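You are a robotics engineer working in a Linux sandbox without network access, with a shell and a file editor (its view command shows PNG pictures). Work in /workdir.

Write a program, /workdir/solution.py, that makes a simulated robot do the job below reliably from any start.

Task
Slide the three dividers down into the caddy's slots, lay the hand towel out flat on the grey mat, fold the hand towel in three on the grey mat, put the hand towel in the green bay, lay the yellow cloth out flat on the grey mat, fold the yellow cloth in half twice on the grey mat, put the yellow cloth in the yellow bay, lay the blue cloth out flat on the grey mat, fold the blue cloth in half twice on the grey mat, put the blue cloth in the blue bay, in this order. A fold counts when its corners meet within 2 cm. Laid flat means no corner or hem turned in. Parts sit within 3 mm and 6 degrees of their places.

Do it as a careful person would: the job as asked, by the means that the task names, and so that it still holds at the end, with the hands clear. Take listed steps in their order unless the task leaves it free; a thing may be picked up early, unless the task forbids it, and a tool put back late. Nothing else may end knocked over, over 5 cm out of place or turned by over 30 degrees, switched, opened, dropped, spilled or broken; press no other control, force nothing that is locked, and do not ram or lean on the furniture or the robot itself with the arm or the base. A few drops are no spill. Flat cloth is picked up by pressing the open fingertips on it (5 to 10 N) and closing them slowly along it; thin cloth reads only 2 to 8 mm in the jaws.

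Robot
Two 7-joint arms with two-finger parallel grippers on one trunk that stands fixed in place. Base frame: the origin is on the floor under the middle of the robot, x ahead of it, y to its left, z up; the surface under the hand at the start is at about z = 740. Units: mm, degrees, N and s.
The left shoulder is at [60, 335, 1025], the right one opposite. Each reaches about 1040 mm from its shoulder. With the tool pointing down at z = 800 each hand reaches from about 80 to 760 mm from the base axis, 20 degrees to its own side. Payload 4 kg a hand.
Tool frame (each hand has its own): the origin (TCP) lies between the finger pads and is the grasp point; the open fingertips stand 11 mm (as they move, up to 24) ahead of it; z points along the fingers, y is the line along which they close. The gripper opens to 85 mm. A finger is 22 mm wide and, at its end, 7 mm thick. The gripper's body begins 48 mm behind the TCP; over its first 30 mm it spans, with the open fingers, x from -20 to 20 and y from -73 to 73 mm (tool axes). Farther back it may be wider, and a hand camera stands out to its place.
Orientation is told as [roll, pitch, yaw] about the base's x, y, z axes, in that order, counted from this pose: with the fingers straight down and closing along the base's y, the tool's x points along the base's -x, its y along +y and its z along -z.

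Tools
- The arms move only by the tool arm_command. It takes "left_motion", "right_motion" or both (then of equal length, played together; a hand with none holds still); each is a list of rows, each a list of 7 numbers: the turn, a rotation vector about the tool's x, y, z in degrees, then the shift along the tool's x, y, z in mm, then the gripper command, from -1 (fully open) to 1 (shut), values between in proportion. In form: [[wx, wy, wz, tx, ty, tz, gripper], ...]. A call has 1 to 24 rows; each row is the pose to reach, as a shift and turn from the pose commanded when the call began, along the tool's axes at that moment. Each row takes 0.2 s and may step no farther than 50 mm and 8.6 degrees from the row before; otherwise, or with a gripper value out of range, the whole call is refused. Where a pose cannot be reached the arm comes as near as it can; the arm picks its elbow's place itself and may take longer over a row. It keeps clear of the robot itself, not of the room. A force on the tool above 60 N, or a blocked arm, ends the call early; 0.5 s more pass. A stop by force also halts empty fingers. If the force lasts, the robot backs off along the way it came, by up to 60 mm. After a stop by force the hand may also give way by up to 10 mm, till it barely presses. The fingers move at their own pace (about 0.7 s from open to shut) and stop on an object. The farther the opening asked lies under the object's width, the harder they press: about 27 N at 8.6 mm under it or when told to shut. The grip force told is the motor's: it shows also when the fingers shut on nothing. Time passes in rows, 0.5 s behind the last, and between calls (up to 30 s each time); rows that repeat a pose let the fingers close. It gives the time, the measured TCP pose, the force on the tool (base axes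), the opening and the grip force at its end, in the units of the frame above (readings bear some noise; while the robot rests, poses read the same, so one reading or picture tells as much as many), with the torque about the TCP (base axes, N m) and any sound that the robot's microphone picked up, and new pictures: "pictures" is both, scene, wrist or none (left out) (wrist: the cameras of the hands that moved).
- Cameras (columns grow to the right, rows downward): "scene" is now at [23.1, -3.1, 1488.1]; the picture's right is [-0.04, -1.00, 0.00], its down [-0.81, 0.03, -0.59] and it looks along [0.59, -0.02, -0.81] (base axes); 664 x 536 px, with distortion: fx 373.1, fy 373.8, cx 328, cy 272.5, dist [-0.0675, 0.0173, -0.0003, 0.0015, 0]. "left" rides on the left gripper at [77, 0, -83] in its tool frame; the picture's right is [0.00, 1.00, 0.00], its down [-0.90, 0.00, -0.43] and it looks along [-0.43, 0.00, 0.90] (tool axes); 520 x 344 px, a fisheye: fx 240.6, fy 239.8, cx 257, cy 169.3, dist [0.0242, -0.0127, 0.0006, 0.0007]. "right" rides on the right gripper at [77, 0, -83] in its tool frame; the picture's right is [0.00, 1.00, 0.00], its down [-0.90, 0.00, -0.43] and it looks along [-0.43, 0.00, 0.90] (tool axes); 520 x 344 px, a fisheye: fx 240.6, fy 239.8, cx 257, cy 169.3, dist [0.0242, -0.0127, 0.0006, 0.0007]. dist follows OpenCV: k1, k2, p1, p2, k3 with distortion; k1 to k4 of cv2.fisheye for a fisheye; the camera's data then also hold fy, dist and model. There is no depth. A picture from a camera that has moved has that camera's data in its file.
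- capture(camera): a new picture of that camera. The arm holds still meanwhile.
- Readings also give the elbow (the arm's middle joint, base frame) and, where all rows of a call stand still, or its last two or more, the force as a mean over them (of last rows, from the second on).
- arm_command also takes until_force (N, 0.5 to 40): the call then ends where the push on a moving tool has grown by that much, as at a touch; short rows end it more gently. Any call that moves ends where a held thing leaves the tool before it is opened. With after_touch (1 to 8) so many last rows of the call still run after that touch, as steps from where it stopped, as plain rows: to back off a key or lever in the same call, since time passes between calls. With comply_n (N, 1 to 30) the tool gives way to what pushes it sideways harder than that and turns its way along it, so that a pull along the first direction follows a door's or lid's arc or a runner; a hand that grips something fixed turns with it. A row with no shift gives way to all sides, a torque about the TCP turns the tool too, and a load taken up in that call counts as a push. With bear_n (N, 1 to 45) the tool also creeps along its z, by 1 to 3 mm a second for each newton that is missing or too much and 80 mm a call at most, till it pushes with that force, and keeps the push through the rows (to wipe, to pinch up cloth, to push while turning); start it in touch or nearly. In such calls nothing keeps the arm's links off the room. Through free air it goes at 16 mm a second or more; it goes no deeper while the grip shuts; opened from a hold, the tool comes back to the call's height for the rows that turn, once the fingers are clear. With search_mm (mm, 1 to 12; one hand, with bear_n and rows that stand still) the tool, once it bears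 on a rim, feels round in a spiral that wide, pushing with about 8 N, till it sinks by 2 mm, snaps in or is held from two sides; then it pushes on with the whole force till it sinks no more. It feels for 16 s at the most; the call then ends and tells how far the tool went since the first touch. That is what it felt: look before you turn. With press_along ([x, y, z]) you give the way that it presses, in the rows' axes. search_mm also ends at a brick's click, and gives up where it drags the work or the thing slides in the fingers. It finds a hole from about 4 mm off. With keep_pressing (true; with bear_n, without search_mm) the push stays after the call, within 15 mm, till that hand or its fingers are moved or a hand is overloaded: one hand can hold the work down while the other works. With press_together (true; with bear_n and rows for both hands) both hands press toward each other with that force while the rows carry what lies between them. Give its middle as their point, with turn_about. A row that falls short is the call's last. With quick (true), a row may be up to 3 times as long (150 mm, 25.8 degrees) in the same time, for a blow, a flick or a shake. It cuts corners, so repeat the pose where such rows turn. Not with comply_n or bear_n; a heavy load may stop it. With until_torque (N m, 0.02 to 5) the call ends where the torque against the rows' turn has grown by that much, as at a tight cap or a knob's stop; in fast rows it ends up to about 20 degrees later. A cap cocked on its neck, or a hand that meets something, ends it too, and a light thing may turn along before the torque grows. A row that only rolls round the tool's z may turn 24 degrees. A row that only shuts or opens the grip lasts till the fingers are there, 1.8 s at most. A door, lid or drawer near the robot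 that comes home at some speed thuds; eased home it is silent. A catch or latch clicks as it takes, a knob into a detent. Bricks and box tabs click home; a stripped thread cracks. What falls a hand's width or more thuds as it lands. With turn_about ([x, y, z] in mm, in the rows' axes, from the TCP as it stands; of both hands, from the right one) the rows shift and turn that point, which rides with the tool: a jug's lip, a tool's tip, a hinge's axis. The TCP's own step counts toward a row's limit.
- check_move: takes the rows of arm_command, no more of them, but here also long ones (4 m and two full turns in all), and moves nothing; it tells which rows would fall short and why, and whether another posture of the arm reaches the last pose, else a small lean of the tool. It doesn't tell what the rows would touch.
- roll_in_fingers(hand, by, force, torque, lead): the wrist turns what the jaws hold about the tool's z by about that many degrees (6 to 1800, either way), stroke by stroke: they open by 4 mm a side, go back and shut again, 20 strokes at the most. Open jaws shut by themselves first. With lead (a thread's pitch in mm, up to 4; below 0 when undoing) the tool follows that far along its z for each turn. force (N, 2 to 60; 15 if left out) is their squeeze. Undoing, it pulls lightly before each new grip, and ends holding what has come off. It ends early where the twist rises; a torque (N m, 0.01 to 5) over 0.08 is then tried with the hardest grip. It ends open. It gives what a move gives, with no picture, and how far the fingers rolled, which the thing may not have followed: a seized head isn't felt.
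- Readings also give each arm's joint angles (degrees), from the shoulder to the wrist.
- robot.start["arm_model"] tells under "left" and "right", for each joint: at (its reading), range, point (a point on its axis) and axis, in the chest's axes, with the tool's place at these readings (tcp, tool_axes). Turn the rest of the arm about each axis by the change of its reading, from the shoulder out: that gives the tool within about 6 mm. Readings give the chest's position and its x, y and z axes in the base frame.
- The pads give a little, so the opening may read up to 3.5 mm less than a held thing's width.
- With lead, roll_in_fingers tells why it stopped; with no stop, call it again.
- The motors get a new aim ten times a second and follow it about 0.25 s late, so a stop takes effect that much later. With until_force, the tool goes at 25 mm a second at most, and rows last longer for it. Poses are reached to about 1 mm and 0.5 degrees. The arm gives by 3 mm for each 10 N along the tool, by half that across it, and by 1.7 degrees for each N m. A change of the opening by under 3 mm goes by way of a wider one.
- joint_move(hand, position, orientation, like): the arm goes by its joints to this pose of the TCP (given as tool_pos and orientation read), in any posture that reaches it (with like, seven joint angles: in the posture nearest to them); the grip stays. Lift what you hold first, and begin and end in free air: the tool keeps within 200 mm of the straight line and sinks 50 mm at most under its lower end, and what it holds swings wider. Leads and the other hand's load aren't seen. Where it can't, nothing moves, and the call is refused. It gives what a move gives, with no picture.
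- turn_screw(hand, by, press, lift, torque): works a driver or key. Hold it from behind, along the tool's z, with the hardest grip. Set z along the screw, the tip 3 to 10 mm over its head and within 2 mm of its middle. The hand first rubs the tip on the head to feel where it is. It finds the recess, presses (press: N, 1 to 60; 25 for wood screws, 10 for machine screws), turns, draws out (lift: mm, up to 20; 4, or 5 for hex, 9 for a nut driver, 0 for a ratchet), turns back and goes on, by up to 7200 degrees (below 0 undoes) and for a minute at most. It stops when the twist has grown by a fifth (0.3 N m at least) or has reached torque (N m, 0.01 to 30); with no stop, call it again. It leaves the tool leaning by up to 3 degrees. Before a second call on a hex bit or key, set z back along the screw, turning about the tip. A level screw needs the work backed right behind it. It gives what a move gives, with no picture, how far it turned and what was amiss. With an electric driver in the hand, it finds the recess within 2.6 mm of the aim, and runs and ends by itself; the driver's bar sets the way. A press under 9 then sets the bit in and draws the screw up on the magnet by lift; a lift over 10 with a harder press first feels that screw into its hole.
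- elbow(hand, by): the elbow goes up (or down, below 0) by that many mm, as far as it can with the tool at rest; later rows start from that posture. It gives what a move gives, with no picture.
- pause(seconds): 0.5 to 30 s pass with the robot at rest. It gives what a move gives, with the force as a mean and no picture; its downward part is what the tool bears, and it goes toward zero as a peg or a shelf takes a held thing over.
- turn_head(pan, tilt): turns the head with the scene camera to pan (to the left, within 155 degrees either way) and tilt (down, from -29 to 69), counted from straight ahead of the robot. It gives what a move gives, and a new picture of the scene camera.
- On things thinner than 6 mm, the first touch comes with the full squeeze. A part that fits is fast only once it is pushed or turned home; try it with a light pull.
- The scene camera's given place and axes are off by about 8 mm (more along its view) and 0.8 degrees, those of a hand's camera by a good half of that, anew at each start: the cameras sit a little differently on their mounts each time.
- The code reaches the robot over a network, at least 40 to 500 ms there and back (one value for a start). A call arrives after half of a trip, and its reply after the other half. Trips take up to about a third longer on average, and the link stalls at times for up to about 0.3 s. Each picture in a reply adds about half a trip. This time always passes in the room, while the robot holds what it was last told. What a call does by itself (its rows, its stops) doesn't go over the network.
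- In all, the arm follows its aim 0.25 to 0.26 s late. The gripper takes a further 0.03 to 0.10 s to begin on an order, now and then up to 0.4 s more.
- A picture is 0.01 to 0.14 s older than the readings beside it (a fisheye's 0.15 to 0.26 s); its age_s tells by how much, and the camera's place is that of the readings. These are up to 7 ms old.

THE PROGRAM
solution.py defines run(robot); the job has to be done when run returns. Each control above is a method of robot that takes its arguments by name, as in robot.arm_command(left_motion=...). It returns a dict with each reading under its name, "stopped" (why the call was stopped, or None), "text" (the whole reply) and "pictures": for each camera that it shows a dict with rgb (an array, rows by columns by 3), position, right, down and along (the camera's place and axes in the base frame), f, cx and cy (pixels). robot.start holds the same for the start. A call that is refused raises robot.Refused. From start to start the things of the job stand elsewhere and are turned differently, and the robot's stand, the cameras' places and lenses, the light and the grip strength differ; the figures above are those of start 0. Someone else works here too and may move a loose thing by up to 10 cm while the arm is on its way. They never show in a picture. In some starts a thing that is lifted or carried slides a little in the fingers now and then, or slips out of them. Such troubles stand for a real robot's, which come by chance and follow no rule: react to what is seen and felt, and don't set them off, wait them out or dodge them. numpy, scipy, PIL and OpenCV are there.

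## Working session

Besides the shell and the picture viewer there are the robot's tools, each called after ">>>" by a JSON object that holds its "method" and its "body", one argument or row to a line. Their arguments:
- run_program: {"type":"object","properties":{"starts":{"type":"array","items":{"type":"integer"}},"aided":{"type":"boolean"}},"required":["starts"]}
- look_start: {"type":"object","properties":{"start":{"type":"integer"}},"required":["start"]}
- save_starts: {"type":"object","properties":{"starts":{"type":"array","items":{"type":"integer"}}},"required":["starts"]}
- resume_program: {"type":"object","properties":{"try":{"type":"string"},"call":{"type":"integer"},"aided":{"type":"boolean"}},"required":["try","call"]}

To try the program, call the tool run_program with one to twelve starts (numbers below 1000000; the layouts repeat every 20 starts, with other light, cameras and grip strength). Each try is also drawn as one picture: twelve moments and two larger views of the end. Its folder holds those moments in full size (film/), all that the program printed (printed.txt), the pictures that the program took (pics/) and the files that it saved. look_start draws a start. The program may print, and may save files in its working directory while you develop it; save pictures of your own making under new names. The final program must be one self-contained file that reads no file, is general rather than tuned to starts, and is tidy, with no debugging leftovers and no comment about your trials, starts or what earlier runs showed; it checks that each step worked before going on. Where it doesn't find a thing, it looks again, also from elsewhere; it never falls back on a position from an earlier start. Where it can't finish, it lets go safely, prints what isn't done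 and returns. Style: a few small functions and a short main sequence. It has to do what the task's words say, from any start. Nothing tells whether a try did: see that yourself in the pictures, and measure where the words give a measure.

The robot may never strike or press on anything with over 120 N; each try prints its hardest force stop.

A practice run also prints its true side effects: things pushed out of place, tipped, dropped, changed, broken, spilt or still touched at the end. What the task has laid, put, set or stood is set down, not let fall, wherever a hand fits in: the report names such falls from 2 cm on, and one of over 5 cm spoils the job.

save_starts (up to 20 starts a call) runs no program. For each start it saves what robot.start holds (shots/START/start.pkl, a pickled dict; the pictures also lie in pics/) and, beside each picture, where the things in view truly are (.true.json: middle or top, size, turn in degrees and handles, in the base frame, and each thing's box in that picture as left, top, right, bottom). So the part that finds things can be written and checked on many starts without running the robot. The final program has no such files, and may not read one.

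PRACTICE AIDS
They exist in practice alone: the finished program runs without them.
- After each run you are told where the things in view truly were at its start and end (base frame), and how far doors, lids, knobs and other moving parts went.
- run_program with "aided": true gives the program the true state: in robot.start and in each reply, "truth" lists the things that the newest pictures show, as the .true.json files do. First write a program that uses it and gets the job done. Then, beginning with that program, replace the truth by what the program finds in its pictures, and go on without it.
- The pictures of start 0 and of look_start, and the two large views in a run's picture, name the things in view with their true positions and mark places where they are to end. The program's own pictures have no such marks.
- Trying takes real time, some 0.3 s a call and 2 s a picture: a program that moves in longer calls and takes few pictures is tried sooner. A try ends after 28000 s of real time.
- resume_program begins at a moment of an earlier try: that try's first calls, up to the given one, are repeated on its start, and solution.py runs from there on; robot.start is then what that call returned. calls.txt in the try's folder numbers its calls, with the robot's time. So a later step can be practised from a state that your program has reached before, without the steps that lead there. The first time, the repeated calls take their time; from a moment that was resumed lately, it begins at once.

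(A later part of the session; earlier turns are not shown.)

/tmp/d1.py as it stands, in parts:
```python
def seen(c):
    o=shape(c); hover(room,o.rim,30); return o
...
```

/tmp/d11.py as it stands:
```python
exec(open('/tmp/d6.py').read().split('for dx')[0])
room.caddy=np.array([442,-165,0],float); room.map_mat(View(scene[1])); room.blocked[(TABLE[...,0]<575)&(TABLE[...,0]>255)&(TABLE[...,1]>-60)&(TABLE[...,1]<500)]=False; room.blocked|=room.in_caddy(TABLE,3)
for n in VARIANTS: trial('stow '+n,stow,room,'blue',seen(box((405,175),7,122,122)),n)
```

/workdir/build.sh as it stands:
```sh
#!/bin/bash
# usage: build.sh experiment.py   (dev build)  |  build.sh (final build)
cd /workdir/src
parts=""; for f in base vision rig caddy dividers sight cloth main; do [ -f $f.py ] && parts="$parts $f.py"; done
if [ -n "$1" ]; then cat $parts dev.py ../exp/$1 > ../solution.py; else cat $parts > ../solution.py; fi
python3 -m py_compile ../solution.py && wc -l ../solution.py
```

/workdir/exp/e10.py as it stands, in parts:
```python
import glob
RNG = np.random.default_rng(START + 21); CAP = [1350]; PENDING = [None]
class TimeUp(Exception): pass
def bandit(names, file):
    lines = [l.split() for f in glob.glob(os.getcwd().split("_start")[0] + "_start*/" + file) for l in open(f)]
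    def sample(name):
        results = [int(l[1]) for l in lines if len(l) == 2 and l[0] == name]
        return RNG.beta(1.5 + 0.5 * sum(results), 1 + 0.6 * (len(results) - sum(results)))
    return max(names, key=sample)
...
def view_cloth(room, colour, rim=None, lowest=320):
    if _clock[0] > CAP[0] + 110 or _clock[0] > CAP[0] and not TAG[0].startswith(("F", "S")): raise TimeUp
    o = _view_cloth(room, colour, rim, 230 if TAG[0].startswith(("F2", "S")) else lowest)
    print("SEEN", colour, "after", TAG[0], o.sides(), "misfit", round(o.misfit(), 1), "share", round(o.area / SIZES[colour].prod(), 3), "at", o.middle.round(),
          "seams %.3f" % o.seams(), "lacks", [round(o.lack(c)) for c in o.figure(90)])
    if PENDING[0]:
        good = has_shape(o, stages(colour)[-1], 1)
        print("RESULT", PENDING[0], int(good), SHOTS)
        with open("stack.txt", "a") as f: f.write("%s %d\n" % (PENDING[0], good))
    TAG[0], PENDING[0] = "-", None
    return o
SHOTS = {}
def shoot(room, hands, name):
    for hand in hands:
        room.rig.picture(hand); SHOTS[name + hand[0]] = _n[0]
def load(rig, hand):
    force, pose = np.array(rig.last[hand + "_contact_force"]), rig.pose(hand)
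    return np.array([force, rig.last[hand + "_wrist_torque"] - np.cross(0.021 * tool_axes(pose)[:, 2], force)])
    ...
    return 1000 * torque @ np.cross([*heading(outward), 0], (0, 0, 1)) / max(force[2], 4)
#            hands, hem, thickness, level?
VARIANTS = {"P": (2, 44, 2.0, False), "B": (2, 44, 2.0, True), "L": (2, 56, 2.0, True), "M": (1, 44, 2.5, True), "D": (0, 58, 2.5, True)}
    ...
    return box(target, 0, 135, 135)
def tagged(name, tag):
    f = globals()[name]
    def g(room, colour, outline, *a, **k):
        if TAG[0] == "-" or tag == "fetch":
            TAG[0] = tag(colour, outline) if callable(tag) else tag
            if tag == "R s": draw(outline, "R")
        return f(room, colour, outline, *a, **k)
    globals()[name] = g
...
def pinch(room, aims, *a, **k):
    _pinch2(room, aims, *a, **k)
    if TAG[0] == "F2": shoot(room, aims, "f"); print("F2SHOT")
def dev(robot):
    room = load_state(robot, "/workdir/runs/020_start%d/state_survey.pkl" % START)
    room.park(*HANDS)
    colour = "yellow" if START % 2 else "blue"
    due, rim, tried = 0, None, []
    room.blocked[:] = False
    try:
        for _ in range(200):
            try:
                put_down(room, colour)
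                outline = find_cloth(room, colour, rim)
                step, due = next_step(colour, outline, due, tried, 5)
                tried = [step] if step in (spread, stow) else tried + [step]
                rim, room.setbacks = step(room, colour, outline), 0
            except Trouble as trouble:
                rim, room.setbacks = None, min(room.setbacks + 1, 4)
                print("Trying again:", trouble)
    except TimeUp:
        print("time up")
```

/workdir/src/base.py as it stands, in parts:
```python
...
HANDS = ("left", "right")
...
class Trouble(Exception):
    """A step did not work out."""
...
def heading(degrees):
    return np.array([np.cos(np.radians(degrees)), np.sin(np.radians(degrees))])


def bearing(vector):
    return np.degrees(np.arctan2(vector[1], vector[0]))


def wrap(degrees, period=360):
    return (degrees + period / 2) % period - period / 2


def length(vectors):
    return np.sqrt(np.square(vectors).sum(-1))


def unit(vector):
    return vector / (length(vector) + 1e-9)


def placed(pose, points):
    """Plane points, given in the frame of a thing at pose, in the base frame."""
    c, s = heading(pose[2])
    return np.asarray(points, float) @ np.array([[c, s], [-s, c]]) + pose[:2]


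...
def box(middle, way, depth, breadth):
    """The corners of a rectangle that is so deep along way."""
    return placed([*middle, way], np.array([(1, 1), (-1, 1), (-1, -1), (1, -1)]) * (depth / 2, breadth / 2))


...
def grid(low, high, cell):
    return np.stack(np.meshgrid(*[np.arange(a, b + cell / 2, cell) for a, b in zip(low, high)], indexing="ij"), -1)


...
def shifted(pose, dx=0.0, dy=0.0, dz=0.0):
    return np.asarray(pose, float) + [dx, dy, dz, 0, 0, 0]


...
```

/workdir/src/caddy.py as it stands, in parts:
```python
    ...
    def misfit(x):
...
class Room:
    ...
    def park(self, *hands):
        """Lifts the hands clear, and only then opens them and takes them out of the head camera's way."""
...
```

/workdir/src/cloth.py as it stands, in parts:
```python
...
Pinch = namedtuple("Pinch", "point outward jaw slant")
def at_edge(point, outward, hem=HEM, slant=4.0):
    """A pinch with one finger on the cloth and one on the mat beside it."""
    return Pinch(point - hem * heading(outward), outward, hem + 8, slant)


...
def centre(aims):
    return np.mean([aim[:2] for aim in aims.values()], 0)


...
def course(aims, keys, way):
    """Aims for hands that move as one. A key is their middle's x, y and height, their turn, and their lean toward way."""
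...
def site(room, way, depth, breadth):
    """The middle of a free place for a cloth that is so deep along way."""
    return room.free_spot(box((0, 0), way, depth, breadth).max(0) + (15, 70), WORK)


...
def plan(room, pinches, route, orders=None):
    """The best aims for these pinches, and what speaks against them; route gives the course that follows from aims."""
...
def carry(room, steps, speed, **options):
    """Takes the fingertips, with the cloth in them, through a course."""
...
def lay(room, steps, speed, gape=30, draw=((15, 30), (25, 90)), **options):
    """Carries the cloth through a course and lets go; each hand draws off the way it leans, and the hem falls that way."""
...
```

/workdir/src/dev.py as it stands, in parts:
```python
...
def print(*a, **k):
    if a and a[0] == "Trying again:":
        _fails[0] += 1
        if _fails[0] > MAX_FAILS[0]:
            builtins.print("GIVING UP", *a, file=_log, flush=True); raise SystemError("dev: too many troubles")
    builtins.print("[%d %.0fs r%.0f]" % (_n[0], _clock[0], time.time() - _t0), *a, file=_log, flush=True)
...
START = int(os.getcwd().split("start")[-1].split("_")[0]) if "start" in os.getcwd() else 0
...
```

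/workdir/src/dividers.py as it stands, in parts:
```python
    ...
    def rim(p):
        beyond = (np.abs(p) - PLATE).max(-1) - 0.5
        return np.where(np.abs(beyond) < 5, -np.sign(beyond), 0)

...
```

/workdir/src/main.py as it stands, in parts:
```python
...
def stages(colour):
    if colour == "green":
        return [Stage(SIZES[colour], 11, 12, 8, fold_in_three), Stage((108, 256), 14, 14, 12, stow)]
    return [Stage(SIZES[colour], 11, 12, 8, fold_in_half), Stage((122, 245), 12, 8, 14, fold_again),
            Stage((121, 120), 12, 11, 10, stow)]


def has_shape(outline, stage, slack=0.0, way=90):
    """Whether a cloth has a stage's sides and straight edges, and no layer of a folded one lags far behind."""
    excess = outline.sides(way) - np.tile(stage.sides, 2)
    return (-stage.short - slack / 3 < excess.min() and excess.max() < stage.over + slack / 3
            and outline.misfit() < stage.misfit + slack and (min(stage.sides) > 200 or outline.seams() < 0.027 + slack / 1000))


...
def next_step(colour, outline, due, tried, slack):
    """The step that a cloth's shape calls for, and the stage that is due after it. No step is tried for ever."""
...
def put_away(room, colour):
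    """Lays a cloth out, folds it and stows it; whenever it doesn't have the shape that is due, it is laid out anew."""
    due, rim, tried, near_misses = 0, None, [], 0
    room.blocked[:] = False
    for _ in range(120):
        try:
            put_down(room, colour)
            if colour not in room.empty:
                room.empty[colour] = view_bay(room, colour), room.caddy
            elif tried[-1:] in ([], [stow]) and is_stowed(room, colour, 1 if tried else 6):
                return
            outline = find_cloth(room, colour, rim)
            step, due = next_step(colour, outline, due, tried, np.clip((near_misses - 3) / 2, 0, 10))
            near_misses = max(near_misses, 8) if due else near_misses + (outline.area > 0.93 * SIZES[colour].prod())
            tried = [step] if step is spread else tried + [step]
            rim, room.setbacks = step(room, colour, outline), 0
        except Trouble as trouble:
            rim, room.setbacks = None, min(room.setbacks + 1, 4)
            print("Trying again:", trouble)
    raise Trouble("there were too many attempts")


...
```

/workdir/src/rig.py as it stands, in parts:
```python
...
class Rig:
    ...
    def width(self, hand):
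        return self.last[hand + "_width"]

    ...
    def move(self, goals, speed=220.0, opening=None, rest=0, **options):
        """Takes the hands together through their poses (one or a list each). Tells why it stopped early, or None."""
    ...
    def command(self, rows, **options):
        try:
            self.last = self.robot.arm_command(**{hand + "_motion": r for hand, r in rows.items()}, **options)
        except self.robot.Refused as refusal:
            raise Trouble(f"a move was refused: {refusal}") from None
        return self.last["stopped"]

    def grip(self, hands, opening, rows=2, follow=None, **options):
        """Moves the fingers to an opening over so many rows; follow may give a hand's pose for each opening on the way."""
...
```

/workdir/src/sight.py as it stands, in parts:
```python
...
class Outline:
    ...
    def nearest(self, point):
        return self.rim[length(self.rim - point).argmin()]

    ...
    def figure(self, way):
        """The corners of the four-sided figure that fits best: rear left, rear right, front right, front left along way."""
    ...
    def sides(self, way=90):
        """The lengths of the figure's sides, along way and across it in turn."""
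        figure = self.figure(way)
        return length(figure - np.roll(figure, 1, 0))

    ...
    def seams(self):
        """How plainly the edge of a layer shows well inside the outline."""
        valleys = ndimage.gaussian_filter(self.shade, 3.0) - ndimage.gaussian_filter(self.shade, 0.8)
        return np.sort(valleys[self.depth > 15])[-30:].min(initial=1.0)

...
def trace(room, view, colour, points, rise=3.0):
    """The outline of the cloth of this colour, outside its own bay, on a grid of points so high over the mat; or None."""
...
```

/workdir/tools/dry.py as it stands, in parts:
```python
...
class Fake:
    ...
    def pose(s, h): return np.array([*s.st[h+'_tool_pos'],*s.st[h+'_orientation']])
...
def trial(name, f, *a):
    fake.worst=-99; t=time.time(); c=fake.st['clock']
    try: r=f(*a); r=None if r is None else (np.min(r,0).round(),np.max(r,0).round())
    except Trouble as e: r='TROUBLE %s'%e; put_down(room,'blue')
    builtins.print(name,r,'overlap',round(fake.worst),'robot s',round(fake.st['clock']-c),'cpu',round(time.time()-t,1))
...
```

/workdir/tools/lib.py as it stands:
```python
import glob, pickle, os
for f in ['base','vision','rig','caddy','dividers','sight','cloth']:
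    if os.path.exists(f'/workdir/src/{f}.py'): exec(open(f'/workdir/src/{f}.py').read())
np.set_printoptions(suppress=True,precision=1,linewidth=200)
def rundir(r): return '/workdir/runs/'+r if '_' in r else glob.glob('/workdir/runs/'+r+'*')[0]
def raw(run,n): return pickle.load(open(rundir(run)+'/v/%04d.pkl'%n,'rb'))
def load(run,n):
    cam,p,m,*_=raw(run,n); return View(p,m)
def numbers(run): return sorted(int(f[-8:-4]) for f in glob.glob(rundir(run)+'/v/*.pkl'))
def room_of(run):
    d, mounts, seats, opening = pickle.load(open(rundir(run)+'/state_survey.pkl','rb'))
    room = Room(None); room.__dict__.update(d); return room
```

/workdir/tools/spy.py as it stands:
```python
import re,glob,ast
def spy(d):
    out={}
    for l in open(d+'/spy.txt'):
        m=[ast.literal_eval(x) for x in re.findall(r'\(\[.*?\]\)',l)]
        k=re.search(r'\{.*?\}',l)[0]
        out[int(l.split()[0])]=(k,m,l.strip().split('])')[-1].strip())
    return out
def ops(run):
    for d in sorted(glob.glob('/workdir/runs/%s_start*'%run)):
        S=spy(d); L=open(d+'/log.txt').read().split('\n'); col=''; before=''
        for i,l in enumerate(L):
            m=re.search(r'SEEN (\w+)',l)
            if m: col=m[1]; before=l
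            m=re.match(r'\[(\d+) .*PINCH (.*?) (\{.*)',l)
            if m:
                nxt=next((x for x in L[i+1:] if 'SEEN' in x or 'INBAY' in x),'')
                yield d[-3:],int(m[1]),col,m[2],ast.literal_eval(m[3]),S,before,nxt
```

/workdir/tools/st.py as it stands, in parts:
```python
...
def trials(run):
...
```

View /workdir/view/m.png

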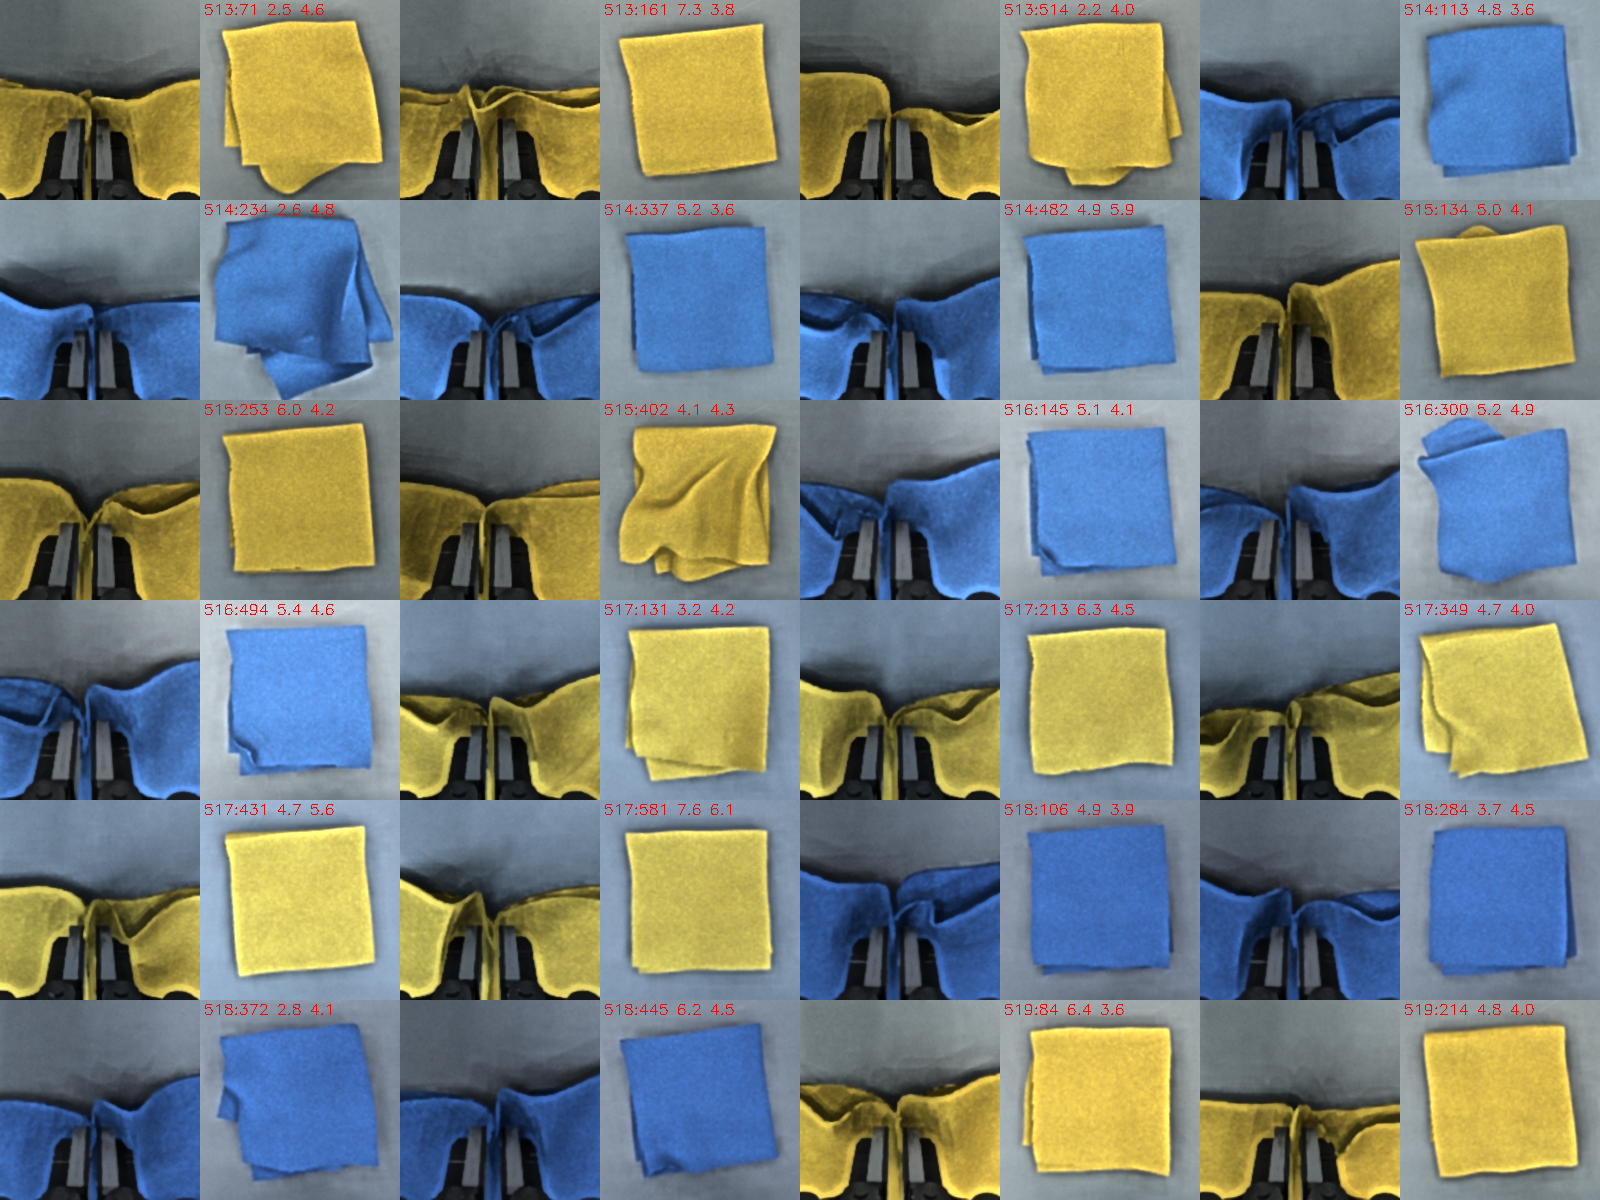

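```bash
cd /workdir; python3 - <<'E'
import sys; sys.path.insert(0,'/workdir/tools')
from spy import *
rows=[]
for run in ('020','021'):
  for s,n,col,tag,aims,S,before,nxt in ops(run):
    if tag=='F2' and 'SEEN' in nxt and len(S.get(n-1,(0,[]))[1])==2:
        a=re.search(r'(\[[\d. ]*\]) misfit ([\d.]+) share ([\d.]+).*seams ([\d.]+)',nxt)
        k=min(i for i in S if i>n and len(S[i][1])==2)
        rows.append((S[n-1][1][0][3],S[n][1][0][3],S[k][1][0][3],'| R',S[n-1][1][1][3],S[n][1][1][3],S[k][1][1][3],'| F',S[n-2][1][0][2][2],S[n-1][1][0][2],'roll',S[n-2][1][0][1][0],s,n,col[0],a[1],a[2],a[4]))
for r in sorted(rows): print(*r)
E
```

```text
2.3 2.3 2.3 | R 4.4 3.5 3.5 | F 12.6 [-0.4, -0.6, 15.6] roll 0.2 521 828 y [128.  122.1 127.9 125.7] 5.9 0.011
2.6 2.6 2.6 | R 7.0 4.8 4.8 | F 18.0 [-3.0, 0.5, 15.6] roll 0.3 514 234 b [124.5 143.  135.9 146.8] 28.1 0.104
3.0 2.3 2.3 | R 4.3 4.3 4.3 | F 15.6 [-0.4, -3.5, 16.9] roll 0.1 521 174 y [117.5 132.3 140.5 126.9] 17.0 0.076
3.2 2.2 2.2 | R 4.9 4.0 4.0 | F 16.2 [-1.3, 0.1, 15.6] roll 0.0 513 514 y [123.6 128.9 122.5 136. ] 18.2 0.012
3.6 2.8 2.8 | R 9.2 4.1 4.1 | F 15.7 [-2.3, -2.0, 16.2] roll 0.1 518 372 b [124.9 130.2 130.8 126.6] 11.2 0.015
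4.5 4.5 4.5 | R 4.0 4.0 4.1 | F 15.8 [0.3, -1.5, 16.5] roll -0.1 524 715 b [129.2 126.3 122.5 132.2] 13.0 0.014
4.6 4.1 4.1 | R 4.3 4.3 4.3 | F 16.3 [-0.6, -2.8, 16.0] roll 0.1 515 402 y [129.3 135.  119.7 125.5] 10.0 0.074
4.6 4.6 44.8 | R 0.0 0.0 44.7 | F 13.7 [2.5, -2.1, 16.1] roll 0.5 524 575 b [122.4 226.6 116.6 211.7] 4.8 0.086
4.7 4.7 4.7 | R 6.5 5.4 4.9 | F 15.9 [-1.3, 1.4, 16.5] roll 0.0 515 583 y [124.9 126.3 126.7 122.6] 3.6 0.012
4.8 4.4 4.4 | R 5.9 2.7 2.7 | F 14.2 [2.7, -1.2, 15.7] roll 0.4 520 718 y [126.  123.1 120.  126.6] 6.4 0.011
4.8 4.8 4.4 | R 4.2 3.6 3.6 | F 15.8 [0.1, -1.5, 15.8] roll 0.1 514 113 b [129.7 127.3 120.8 127.5] 9.9 0.016
4.8 4.8 4.8 | R 6.5 4.0 4.0 | F 16.1 [1.7, -0.5, 15.0] roll 0.3 519 214 y [126.4 126.7 125.3 129.8] 3.6 0.012
4.9 4.9 4.9 | R 4.0 3.3 3.3 | F 15.7 [1.6, 0.3, 16.8] roll 0.2 514 662 y [121.6 122.8 120.2 124.5] 3.9 0.009
5.0 5.0 5.0 | R 4.5 4.1 4.1 | F 13.2 [-0.9, 0.5, 16.3] roll 0.4 515 134 y [115.8 123.1 130.1 126.8] 6.4 0.012
5.2 5.1 5.1 | R 7.6 4.1 4.1 | F 16.1 [-1.2, -0.1, 16.3] roll -0.4 516 145 b [125.5 122.1 122.2 130.2] 6.0 0.013
5.3 4.6 4.6 | R 3.8 3.7 3.7 | F 15.9 [-0.7, -0.3, 16.4] roll -0.2 521 537 y [122.1 121.7 122.4 126.1] 4.4 0.011
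5.5 4.7 4.7 | R 5.0 5.0 5.0 | F 11.0 [-0.2, -2.1, 16.1] roll 0.5 515 1098 y [124.  123.3 121.1 133.4] 3.0 0.012
5.9 4.5 4.5 | R 5.9 4.1 4.1 | F 15.0 [0.1, -0.3, 18.9] roll 0.3 520 88 b [132.6 128.1 122.6 130.7] 12.6 0.022
6.0 4.8 4.8 | R 4.2 4.2 4.2 | F 15.7 [-1.3, 0.1, 15.8] roll 0.0 523 339 y [122.4 125.9 131.6 126.4] 8.0 0.013
6.0 5.3 5.3 | R 6.7 5.9 5.9 | F 3.9 [-0.8, 1.5, 17.2] roll 0.3 516 298 y [131.5 125.9 123.7 123.1] 9.6 0.009
6.0 6.0 6.0 | R 5.5 4.8 4.8 | F 15.7 [0.9, 0.5, 14.7] roll 0.2 518 599 y [116.5 121.1 125.4 123.9] 5.6 0.011
6.1 3.1 2.2 | R 3.3 3.3 3.3 | F 16.4 [2.4, 0.7, 15.7] roll 0.1 522 355 b [129.  136.3 126.5 131.9] 26.4 0.036
6.1 3.2 2.6 | R 6.1 4.2 4.2 | F 16.4 [-1.8, 0.0, 16.0] roll -0.2 517 131 y [116.8 126.3 122.5 127.6] 15.7 0.017
6.1 5.2 4.7 | R 6.6 4.9 4.3 | F 5.7 [-0.6, 0.8, 14.3] roll -0.2 516 300 b [116.7 118.2 128.8 143.6] 13.6 0.064
6.2 5.2 5.2 | R 4.6 3.6 3.6 | F 16.2 [0.8, 0.6, 15.1] roll 0.1 514 337 b [122.8 125.3 120.7 125.2] 5.0 0.011
6.3 2.3 2.3 | R 3.9 3.9 3.9 | F 17.8 [2.7, 0.2, 16.4] roll 0.0 521 440 y [127.6 133.9 144.4 123.4] 22.5 0.097
6.3 4.9 4.9 | R 5.9 5.9 4.2 | F 13.3 [1.6, -1.5, 14.9] roll -0.1 514 482 b [126.3 123.3 123.6 125.2] 7.9 0.013
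6.4 2.9 2.9 | R 7.3 3.6 3.6 | F 15.9 [2.7, -1.5, 15.8] roll 0.3 522 961 b [122.8 133.9 135.5 138. ] 11.5 0.028
6.4 6.2 5.7 | R 4.3 4.2 4.2 | F 15.3 [0.6, 0.4, 15.7] roll 0.3 520 177 b [127.  126.2 124.7 127.6] 4.6 0.013
6.5 4.8 4.8 | R 7.4 4.7 4.7 | F 16.1 [1.8, -0.4, 16.0] roll 0.5 513 843 y [128.5 126.7 123.2 129.1] 9.4 0.011
6.6 5.5 4.7 | R 4.0 3.8 3.8 | F 14.6 [0.0, -0.5, 18.0] roll 0.0 519 463 y [124.4 126.4 119.8 126.5] 3.2 0.013
6.6 6.0 5.2 | R 6.7 5.1 3.7 | F 14.8 [-0.2, -0.5, 14.4] roll 0.1 524 134 b [122.7 123.3 124.2 125.1] 4.2 0.016
6.7 5.0 5.0 | R 5.3 4.7 4.7 | F 16.3 [0.9, 0.1, 16.9] roll 0.4 524 249 b [124.9 127.6 122.  125.6] 5.4 0.015
6.7 6.7 6.7 | R 6.6 4.4 4.4 | F 15.4 [-0.3, 0.1, 16.0] roll 0.2 519 290 y [125.1 122.7 124.1 123.1] 4.7 0.010
6.8 5.6 5.6 | R 4.1 3.8 3.8 | F 17.7 [1.1, -1.5, 16.5] roll 0.0 520 449 b [126.6 126.2 121.4 129.7] 6.2 0.013
6.8 6.2 6.1 | R 6.6 5.2 4.9 | F 6.3 [-0.3, 1.4, 16.7] roll 1.1 518 373 y [123.5 122.1 120.8 125.2] 3.9 0.009
7.0 6.0 5.1 | R 5.8 4.2 4.2 | F 15.8 [-1.0, 2.4, 16.4] roll 0.1 515 253 y [126.6 128.5 123.5 125. ] 3.9 0.012
7.1 4.6 4.4 | R 5.9 3.5 3.5 | F 15.1 [0.4, -0.3, 16.9] roll 0.1 523 550 y [123.3 123.1 118.1 126.1] 4.5 0.013
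7.1 5.4 5.4 | R 6.7 4.6 4.3 | F 14.5 [0.0, -1.3, 17.6] roll 0.4 516 494 b [125.4 125.9 121.3 128.8] 6.7 0.014
7.1 5.5 5.5 | R 4.9 3.8 3.8 | F 15.9 [1.1, 0.0, 16.5] roll 0.4 518 767 y [122.  121.7 119.5 128.4] 8.3 0.009
7.2 2.3 2.3 | R 6.0 4.6 4.6 | F 15.6 [-1.6, -0.7, 16.7] roll 0.0 517 449 b [117.1 133.2 125.7 143.5] 25.2 0.026
7.2 4.9 4.9 | R 4.6 4.0 4.0 | F 16.2 [-1.8, -1.8, 17.3] roll -0.1 522 235 y [122.3 124.1 124.1 121.5] 4.1 0.009
7.2 5.2 5.0 | R 3.9 4.0 2.1 | F 15.1 [0.8, -4.1, 18.2] roll 0.6 514 445 y [123.1 117.4 116.  126.3] 11.3 0.012
7.2 5.3 5.3 | R 6.5 4.5 4.5 | F 16.3 [0.8, -2.1, 16.4] roll 0.5 517 583 b [135.3 124.  124.9 122.4] 16.1 0.057
7.2 6.3 6.3 | R 4.3 3.8 3.8 | F 15.5 [-0.1, -0.8, 15.9] roll 0.0 520 338 b [126.7 123.7 126.3 126.6] 4.7 0.013
7.3 4.7 4.2 | R 7.6 5.6 3.7 | F 17.1 [1.4, -0.5, 15.3] roll 0.5 517 431 y [122.4 122.3 121.7 127. ] 2.9 0.011
7.3 5.8 5.8 | R 5.9 4.1 4.1 | F 15.3 [-1.7, -0.3, 15.0] roll 0.1 520 607 y [122.6 122.1 123.5 124.7] 3.7 0.009
7.3 6.3 6.0 | R 6.6 4.5 4.5 | F 1.9 [1.2, -0.3, 15.6] roll 0.4 517 213 y [128.7 120.4 119.6 125.5] 5.2 0.011
7.5 6.8 6.6 | R 7.7 4.6 4.6 | F 15.9 [-0.2, -0.5, 16.8] roll 0.0 517 297 y [126.9 117.9 124.4 119.1] 5.8 0.011
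7.6 4.7 4.7 | R 10.0 4.0 4.0 | F 17.0 [3.8, 0.1, 14.8] roll 0.5 517 349 y [135.2 125.  124.2 122.6] 15.6 0.048
7.6 5.9 5.2 | R 8.5 4.5 4.5 | F 2.5 [-1.4, 1.2, 17.5] roll 0.5 516 650 y [122.6 127.2 122.5 121.3] 5.0 0.009
7.7 4.5 3.7 | R 3.9 3.9 3.9 | F 14.9 [1.1, -0.9, 17.6] roll 0.1 519 332 y [129.6 126.9 118.4 127. ] 9.1 0.012
7.8 6.2 5.1 | R 6.0 4.5 4.5 | F 15.7 [-0.5, -1.8, 17.3] roll 0.0 518 445 b [123.8 122.8 122.4 123.5] 4.0 0.013
7.9 6.0 6.0 | R 5.9 4.1 4.1 | F 15.9 [0.4, 0.1, 17.0] roll 0.1 524 523 y [127.7 124.5 121.1 125.5] 4.5 0.012
7.9 7.3 7.3 | R 4.2 3.8 3.8 | F 13.7 [-1.7, -3.0, 16.6] roll 0.0 513 161 y [120.6 124.6 124.1 124.5] 3.8 0.012
8.0 6.3 5.5 | R 6.4 5.4 4.2 | F 15.9 [0.2, -2.4, 16.8] roll 0.1 524 1122 b [124.2 122.  118.3 129.8] 7.1 0.013
8.1 2.5 2.5 | R 3.4 3.2 3.2 | F 17.7 [0.0, -1.0, 17.1] roll -0.3 517 875 b [112.1 139.  137.5 129.9] 22.2 0.033
8.1 5.1 5.1 | R 4.1 3.5 3.5 | F 17.6 [0.7, -2.7, 14.2] roll 0.7 519 662 y [122.9 125.4 123.6 126.9] 7.9 0.010
8.2 2.5 2.5 | R 6.5 4.6 4.6 | F 14.9 [1.1, -1.0, 16.2] roll 0.2 513 71 y [125.9 126.5 122.9 141.4] 22.3 0.014
8.2 7.8 7.4 | R 5.7 4.0 3.7 | F 16.0 [1.4, -0.9, 16.8] roll 0.4 524 388 b [131.8 126.5 127.9 126.7] 5.3 0.014
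8.3 3.7 3.7 | R 5.1 4.5 4.5 | F 15.1 [0.8, 0.0, 18.1] roll 0.3 518 284 b [130.3 124.7 120.2 131.2] 11.4 0.012
8.5 6.7 6.7 | R 7.5 3.5 3.5 | F 15.4 [0.3, -2.0, 15.8] roll 0.2 522 281 b [122.9 127.3 122.3 132.2] 6.2 0.014
8.7 7.6 7.0 | R 6.3 6.1 6.1 | F 16.4 [1.1, -1.2, 16.1] roll 0.4 517 581 y [123.  124.4 122.  124.9] 5.2 0.011
9.0 4.3 4.3 | R 8.3 6.0 6.0 | F 4.1 [1.8, -0.3, 14.2] roll 0.2 518 474 y [112.1 127.4 129.5 134.2] 12.0 0.053
9.5 4.3 3.4 | R 8.9 4.0 4.0 | F 14.8 [-1.0, 1.2, 16.4] roll 0.0 522 574 b [125.1 127.8 124.7 119.6] 5.9 0.019
10.0 3.7 3.7 | R 6.5 2.5 1.7 | F 14.8 [1.8, -0.3, 17.4] roll 0.5 514 849 y [127.7 123.5 117.9 129.8] 14.2 0.088
10.0 6.4 4.4 | R 3.6 3.6 3.6 | F 17.4 [-2.5, -0.9, 17.1] roll -0.2 519 84 y [127.9 128.8 125.1 125.4] 9.9 0.011
10.1 4.9 4.4 | R 4.4 3.9 3.9 | F 17.2 [2.0, 0.3, 17.5] roll 0.4 518 106 b [125.1 128.5 120.5 125.6] 8.2 0.012
10.3 5.1 5.1 | R 6.2 4.7 4.7 | F 16.1 [-1.1, -1.0, 18.6] roll -0.3 516 837 y [116.5 124.5 129.6 122.1] 8.3 0.009
11.4 5.6 5.6 | R 7.9 5.1 5.1 | F 14.9 [0.2, 0.7, 16.0] roll 0.1 520 926 y [122.1 123.4 122.2 122.6] 2.7 0.008
11.7 4.7 4.7 | R 4.4 3.9 3.9 | F 17.2 [3.1, -0.1, 16.7] roll 0.4 521 617 y [122.1 126.4 125.7 123.8] 4.8 0.012
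12.0 6.4 6.0 | R 8.4 5.6 5.6 | F 17.0 [2.2, 0.0, 16.7] roll 0.7 513 989 y [120.5 123.  121.6 125.7] 4.7 0.010
12.6 6.7 6.7 | R 7.5 6.0 6.0 | F 16.9 [-0.1, 0.9, 16.7] roll 0.1 522 84 b [120.  124.5 123.1 127.1] 1.8 0.014
14.1 13.7 13.2 | R 4.0 4.0 4.0 | F 16.0 [-1.3, -0.7, 14.4] roll 0.1 523 465 y [118.6 129.1 127.6 146.1] 24.1 0.059
```

```bash
cd /workdir; python3 - <<'E'
s=open('exp/e10.py').read()
a=s.index('#            hands, hem'); b=s.index('def tagged')
s=s[:a]+'''def change(a, b):
    from scipy.spatial import cKDTree
    best = 99
    for turn in (-12, 0, 12):
        p, q = placed([0, 0, turn], a.rim[::2] - a.middle), b.rim - b.middle; tree = cKDTree(q)
        x = least_squares(lambda x: tree.query(placed(x, p))[0], np.zeros(3) + 0.1, diff_step=0.3, max_nfev=30).x
        for _ in range(40):
            m = placed(x, p); t = q[tree.query(m)[1]]; u, v = p - p.mean(0), t - t.mean(0)
            ang = np.degrees(np.arctan2((u[:, 0] * v[:, 1] - u[:, 1] * v[:, 0]).sum(), (u * v).sum()))
            x = np.array([*t.mean(0) - placed([0, 0, ang], p.mean(0)), ang])
        best = min(best, max(tree.query(m)[0].max(), cKDTree(m).query(q)[0].max()))
    return best
#            kind, hem or inset, from the closed end, jaw, force
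VARIANTS = {"T": ("top", 17, 0.5, 50, 12), "U": ("top", 32, 0.5, 58, 16), "S": ("hem", 31, 0.5, 39, 10), "N": ("hem", 42, 0.3, 50, 10)}
def stow(room, colour, outline, name=None):
    def route(aims):
        back, turn = centre(aims) - 25 * heading(outward), wrap(way - outward)
        keys = [(*target + ahead * heading(way), height, turn, lean) for ahead, height in path]
        return course(aims, [(*back, 0.5 * depth, 0, lean / 3), (*back, depth + 35, 0, lean / 3), *keys], way)
    name = name or bandit(list(VARIANTS), "stack.txt"); TAG[0] = "S " + name; SHOTS.clear(); rig = room.rig
    kind, hem, share, jaw, force = VARIANTS[name]
    target, way, lean = site(room, 90, 122, 150) + (0, 30), 7, 28 * (kind == "hem")
    rear_left, rear_right, front_right, front_left = outline.figure(7)
    along, depth = unit(front_left - front_right), length(front_left + front_right - rear_left - rear_right) / 2
    outward, end = bearing(along) - 90, outline.nearest(front_right + share * (front_left - front_right))
    last = depth / 2 - hem + 13
    path = [(-11 - depth / 2, depth + 35)] * 3 + [(-11 - depth / 2 + k * (last + 11 + depth / 2), 18 + (depth - 24) * (1 - k ** 1.15)) for k in (0, 0.3, 0.55, 0.8, 1)]
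    pinches = [at_edge(end, outward, hem, np.degrees(3.2 / jaw)) if kind == "hem" else Pinch(end - hem * heading(outward), outward + 90, jaw, 0)]
    cost, aims = plan(room, pinches, route)
    if cost > 30:
        raise Trouble("the cloth lies awkwardly")
    PENDING[0], BEFORE[0] = name, outline
    try: pinch(room, aims, jaw, force, 21 * (kind == "hem"))
    finally: shoot(room, aims, "c")
    steps = route(aims)
    carry(room, steps[:-5], 130)
    shoot(room, [*aims, "scene"], "d"); print("HANGING", [room.rig.width(h) for h in aims], [room.rig.force(h) for h in aims])
    if kind == "hem":
        lay(room, steps[-5:], 25, 34, until_force=10)
    else:
        carry(room, steps[-5:], 60)
        rig.move({hand: shifted(rig.pose(hand), dz=-18) for hand in aims}, 25, until_force=4)
        shoot(room, aims, "e")
        rig.grip(aims, 0, rows=2, bear_n=8)
        rig.grip(aims, jaw + 2, 11, bear_n=8)
        shoot(room, aims, "g")
        rig.move({hand: shifted(rig.pose(hand), dz=95) for hand in aims}, 120)
    return box(target, 0, 135, 135)
BEFORE = [None]
_press = press
def press(room, aims, jaw, force):
    _press(room, aims, jaw, force)
    if TAG[0] == "F2":
        rig = room.rig
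        rig.move({"left": shifted(rig.pose("left"), dz=11)}, 60)
        rig.grip(["right"], jaw - 15, rows=3, bear_n=force)
        shoot(room, ["left"], "x")
        rig.move({"left": shifted(rig.pose("left"), dz=-9)}, 40, jaw - 6)
        rig.command({hand: rig.rows(hand, [rig.pose(hand)] * 3) for hand in aims}, bear_n=force)
'''+s[b:]
s=s.replace('''        good = has_shape(o, stages(colour)[-1], 1)
        print("RESULT", PENDING[0], int(good), SHOTS)''','''        moved = change(BEFORE[0], o); good = moved < 7.5 and o.seams() < max(BEFORE[0].seams() + 0.012, 0.027)
        print("CHANGE %.1f" % moved)
        print("RESULT", PENDING[0], int(good), SHOTS)''')
s=s.replace('''                step, due = next_step(colour, outline, due, tried, 5)
''','''                rough = due >= 2 and np.abs(outline.sides() - 124).max() < 17 and outline.misfit() < 17 and outline.seams() < 0.06 and tried.count(stow) < 4
                step, due = (stow, 3) if rough else next_step(colour, outline, due, tried, 5)
''').replace("if step in (spread, stow) else","if step is spread else").replace("START + 21); CAP = [1350]","START + 22); CAP = [1050]")
s=s.replace('''    room.park(*HANDS)
    colour = "yellow" if START % 2 else "blue"''','''    room.park(*HANDS); room.chance = np.random.default_rng(START)
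    colour = "blue" if START % 2 else "yellow"''')
open('exp/e11.py','w').write(s)
E
./build.sh e11.py; cat >> /tmp/d11.py <<'E'
TAG[0]='-'; trial('F2',fold_again,room,'blue',seen(box((405,190),7,245,122)))
E
python3 tools/dry.py /tmp/d11.py 2>&1 | tail -30; tail -12 /tmp/dry_start208/spy.txt | cut -c1-150
cat > /tmp/h5.py <<'E'
exec(open('/workdir/tools/st.py').read())
s=open('/workdir/exp/e11.py').read(); exec(s[s.index('def change'):s.index('#            kind')])
for t in sorted(trials('021'),key=lambda t:t['v']):
    room=room_of(t['run']); O=[]
    for n,c,_ in (t['before'],t['after']): O.append(trace(room,load(t['run'],n),t['col'],grid(c-130,c+130,1.0),6))
    print(t['run'][-3:],t['before'][0],t['v'],t['ok'],'%.1f %.3f %.3f'%(change(*O),O[0].seams(),O[1].seams()),end=' | ')
E
python3 /tmp/h5.py
```

```text
2048 ../solution.py
     pinch [('l', [448.0, 180.0, 0.0, -173.0], -37)]
stow T (array([338., 112.]), array([472., 248.])) overlap -99 robot s 28 cpu 0.1
     pinch [('l', [433.0, 178.0, 0.0, -173.0], -39)]
stow U (array([338., 112.]), array([472., 248.])) overlap -99 robot s 27 cpu 0.1
     pinch [('l', [441.0, 179.0, 0.0, -83.0], -107)]
     end   [('l', [458.0, 187.0, 779.0, -28.0, 0.0, -83.0], -105)]
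stow S (array([338., 112.]), array([472., 248.])) overlap -99 robot s 28 cpu 0.1
     pinch [('l', [433.0, 153.0, 0.0, -83.0], -112)]
     end   [('l', [447.0, 185.0, 779.0, -28.0, 0.0, -83.0], -106)]
stow N (array([338., 112.]), array([472., 248.])) overlap -99 robot s 29 cpu 0.1
   route -7 33 34 conn conn [[400.0, 233.0, 824.0, 0.0, -12.0, -83.0], [411.0, 139.0, 824.0, 0.0, -12.0, -263.0]] drift [[-1.0, 6.0, 0.0], [-26.0, 25.0, -0.0]] end -7
     pinch [('l', [400.0, 233.0, -12.0, -83.0], -75), ('r', [411.0, 139.0, -12.0, 97.0], -110)]
     end   [('l', [438.0, 212.0, 777.0, -29.0, -14.0, -83.0], -84), ('r', [450.0, 118.0, 777.0, 29.0, -14.0, 97.0], -107)]
F2 (array([337.,  92.]), array([473., 228.])) overlap -7 robot s 32 cpu 0.5
56 arm_command {'left_motion': 2, 'right_motion': 2} 142.59999999999997 ([np.float64(399.5143038576598), np.float64(232.90798918348983), np.float64(78
57 arm_command {'left_motion': 5, 'right_motion': 5, 'until_force': 5} 144.39999999999998 ([np.float64(399.5143038576598), np.float64(232.907989183489
58 arm_command {'left_motion': 4, 'right_motion': 4, 'bear_n': 16} 145.99999999999997 ([np.float64(399.5143038576598), np.float64(232.90798918348983),
59 arm_command {'left_motion': 1} 146.99999999999997 ([np.float64(399.5143038576598), np.float64(232.90798918348983), np.float64(771.2484324299999)], 
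60 arm_command {'right_motion': 4, 'bear_n': 16} 148.59999999999997 ([np.float64(410.7813092759896), np.float64(139.173684211941), np.float64(760.2447
61 arm_command {'left_motion': 2} 149.79999999999995 ([np.float64(399.5143038576598), np.float64(232.90798918348983), np.float64(762.2484324299999)], 
62 arm_command {'left_motion': 3, 'right_motion': 3, 'bear_n': 16} 151.19999999999996 ([np.float64(399.5143038576598), np.float64(232.90798918348983),
63 arm_command {'left_motion': 14, 'right_motion': 14, 'bear_n': 16} 154.79999999999995 ([np.float64(399.5143038576598), np.float64(232.90798918348983
64 arm_command {'left_motion': 3, 'right_motion': 3} 156.19999999999996 ([np.float64(399.5143038576598), np.float64(232.90798918348983), np.float64(77
65 arm_command {'left_motion': 22, 'right_motion': 22} 161.39999999999995 ([np.float64(438.4964084714433), np.float64(211.63348482354607), np.float64(
66 arm_command {'left_motion': 2, 'right_motion': 2} 162.59999999999994 ([np.float64(438.4964084714433), np.float64(211.63348482354607), np.float64(77
67 arm_command {'left_motion': 5, 'right_motion': 5} 164.39999999999995 ([np.float64(463.3100622624764), np.float64(214.68021840867476), np.float64(86Traceback (most recent call last):
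  File "/tmp/h5.py", line 4, in <module>
    room=room_of(t['run']); O=[]
  File "<string>", line 11, in room_of
FileNotFoundError: [Errno 2] No such file or directory: '/workdir/runs/021_start515/state_survey.pkl'
```

```bash
cd /workdir; sed -i "s#pickle.load(open(rundir(run)+'/state_survey.pkl','rb'))#pickle.load(open(next(p for p in (rundir(run)+'/state_survey.pkl','/workdir/runs/020'+run[3:]+'/state_survey.pkl') if os.path.exists(p)),'rb'))#" tools/lib.py; python3 /tmp/h5.py
```

```text
515 261 B 0 9.0 0.012 0.018 | 518 499 B 0 17.0 0.015 0.058 | 519 92 B 0 11.3 0.011 0.012 | 524 283 B 0 11.4 0.015 0.037 | 524 396 B 0 15.0 0.015 0.033 | 516 153 D 0 18.6 0.013 0.021 | 520 185 D 0 9.8 0.013 0.033 | 523 371 D 0 16.2 0.013 0.017 | 514 490 L 0 22.8 0.013 0.067 | 517 244 L 0 5.2 0.013 0.041 | 519 340 L 0 10.5 0.012 0.015 | 519 471 L 0 3.4 0.013 0.071 | 524 142 L 0 22.8 0.017 0.123 | 524 257 L 1 7.3 0.014 0.015 | 513 169 M 1 5.3 0.012 0.012 | 513 189 M 0 5.8 0.012 0.019 | 514 121 M 0 12.2 0.017 0.081 | 516 526 M 0 7.7 0.013 0.090 | 517 440 M 1 6.8 0.011 0.012 | 518 114 M 0 8.9 0.012 0.029 | 518 453 M 1 3.2 0.013 0.015 | 519 222 M 0 8.5 0.012 0.014 | 522 92 M 1 2.2 0.014 0.015 | 514 345 P 0 8.5 0.011 0.012 | 515 142 P 0 15.1 0.012 0.013 | 516 502 P 1 9.6 0.013 0.013 | 517 221 P 1 4.3 0.011 0.013 | 517 461 P 0 16.2 0.012 0.049 | 518 473 P 1 6.1 0.015 0.015 | 520 346 P 0 13.0 0.012 0.152 | 520 457 P 0 10.1 0.013 0.050 | 522 115 P 1 4.3 0.015 0.013 | 522 143 P 0 12.6 0.013 0.106 | 523 347 P 1 7.4 0.013 0.013 | 523 558 P 0 5.4 0.013 0.042 | 
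```

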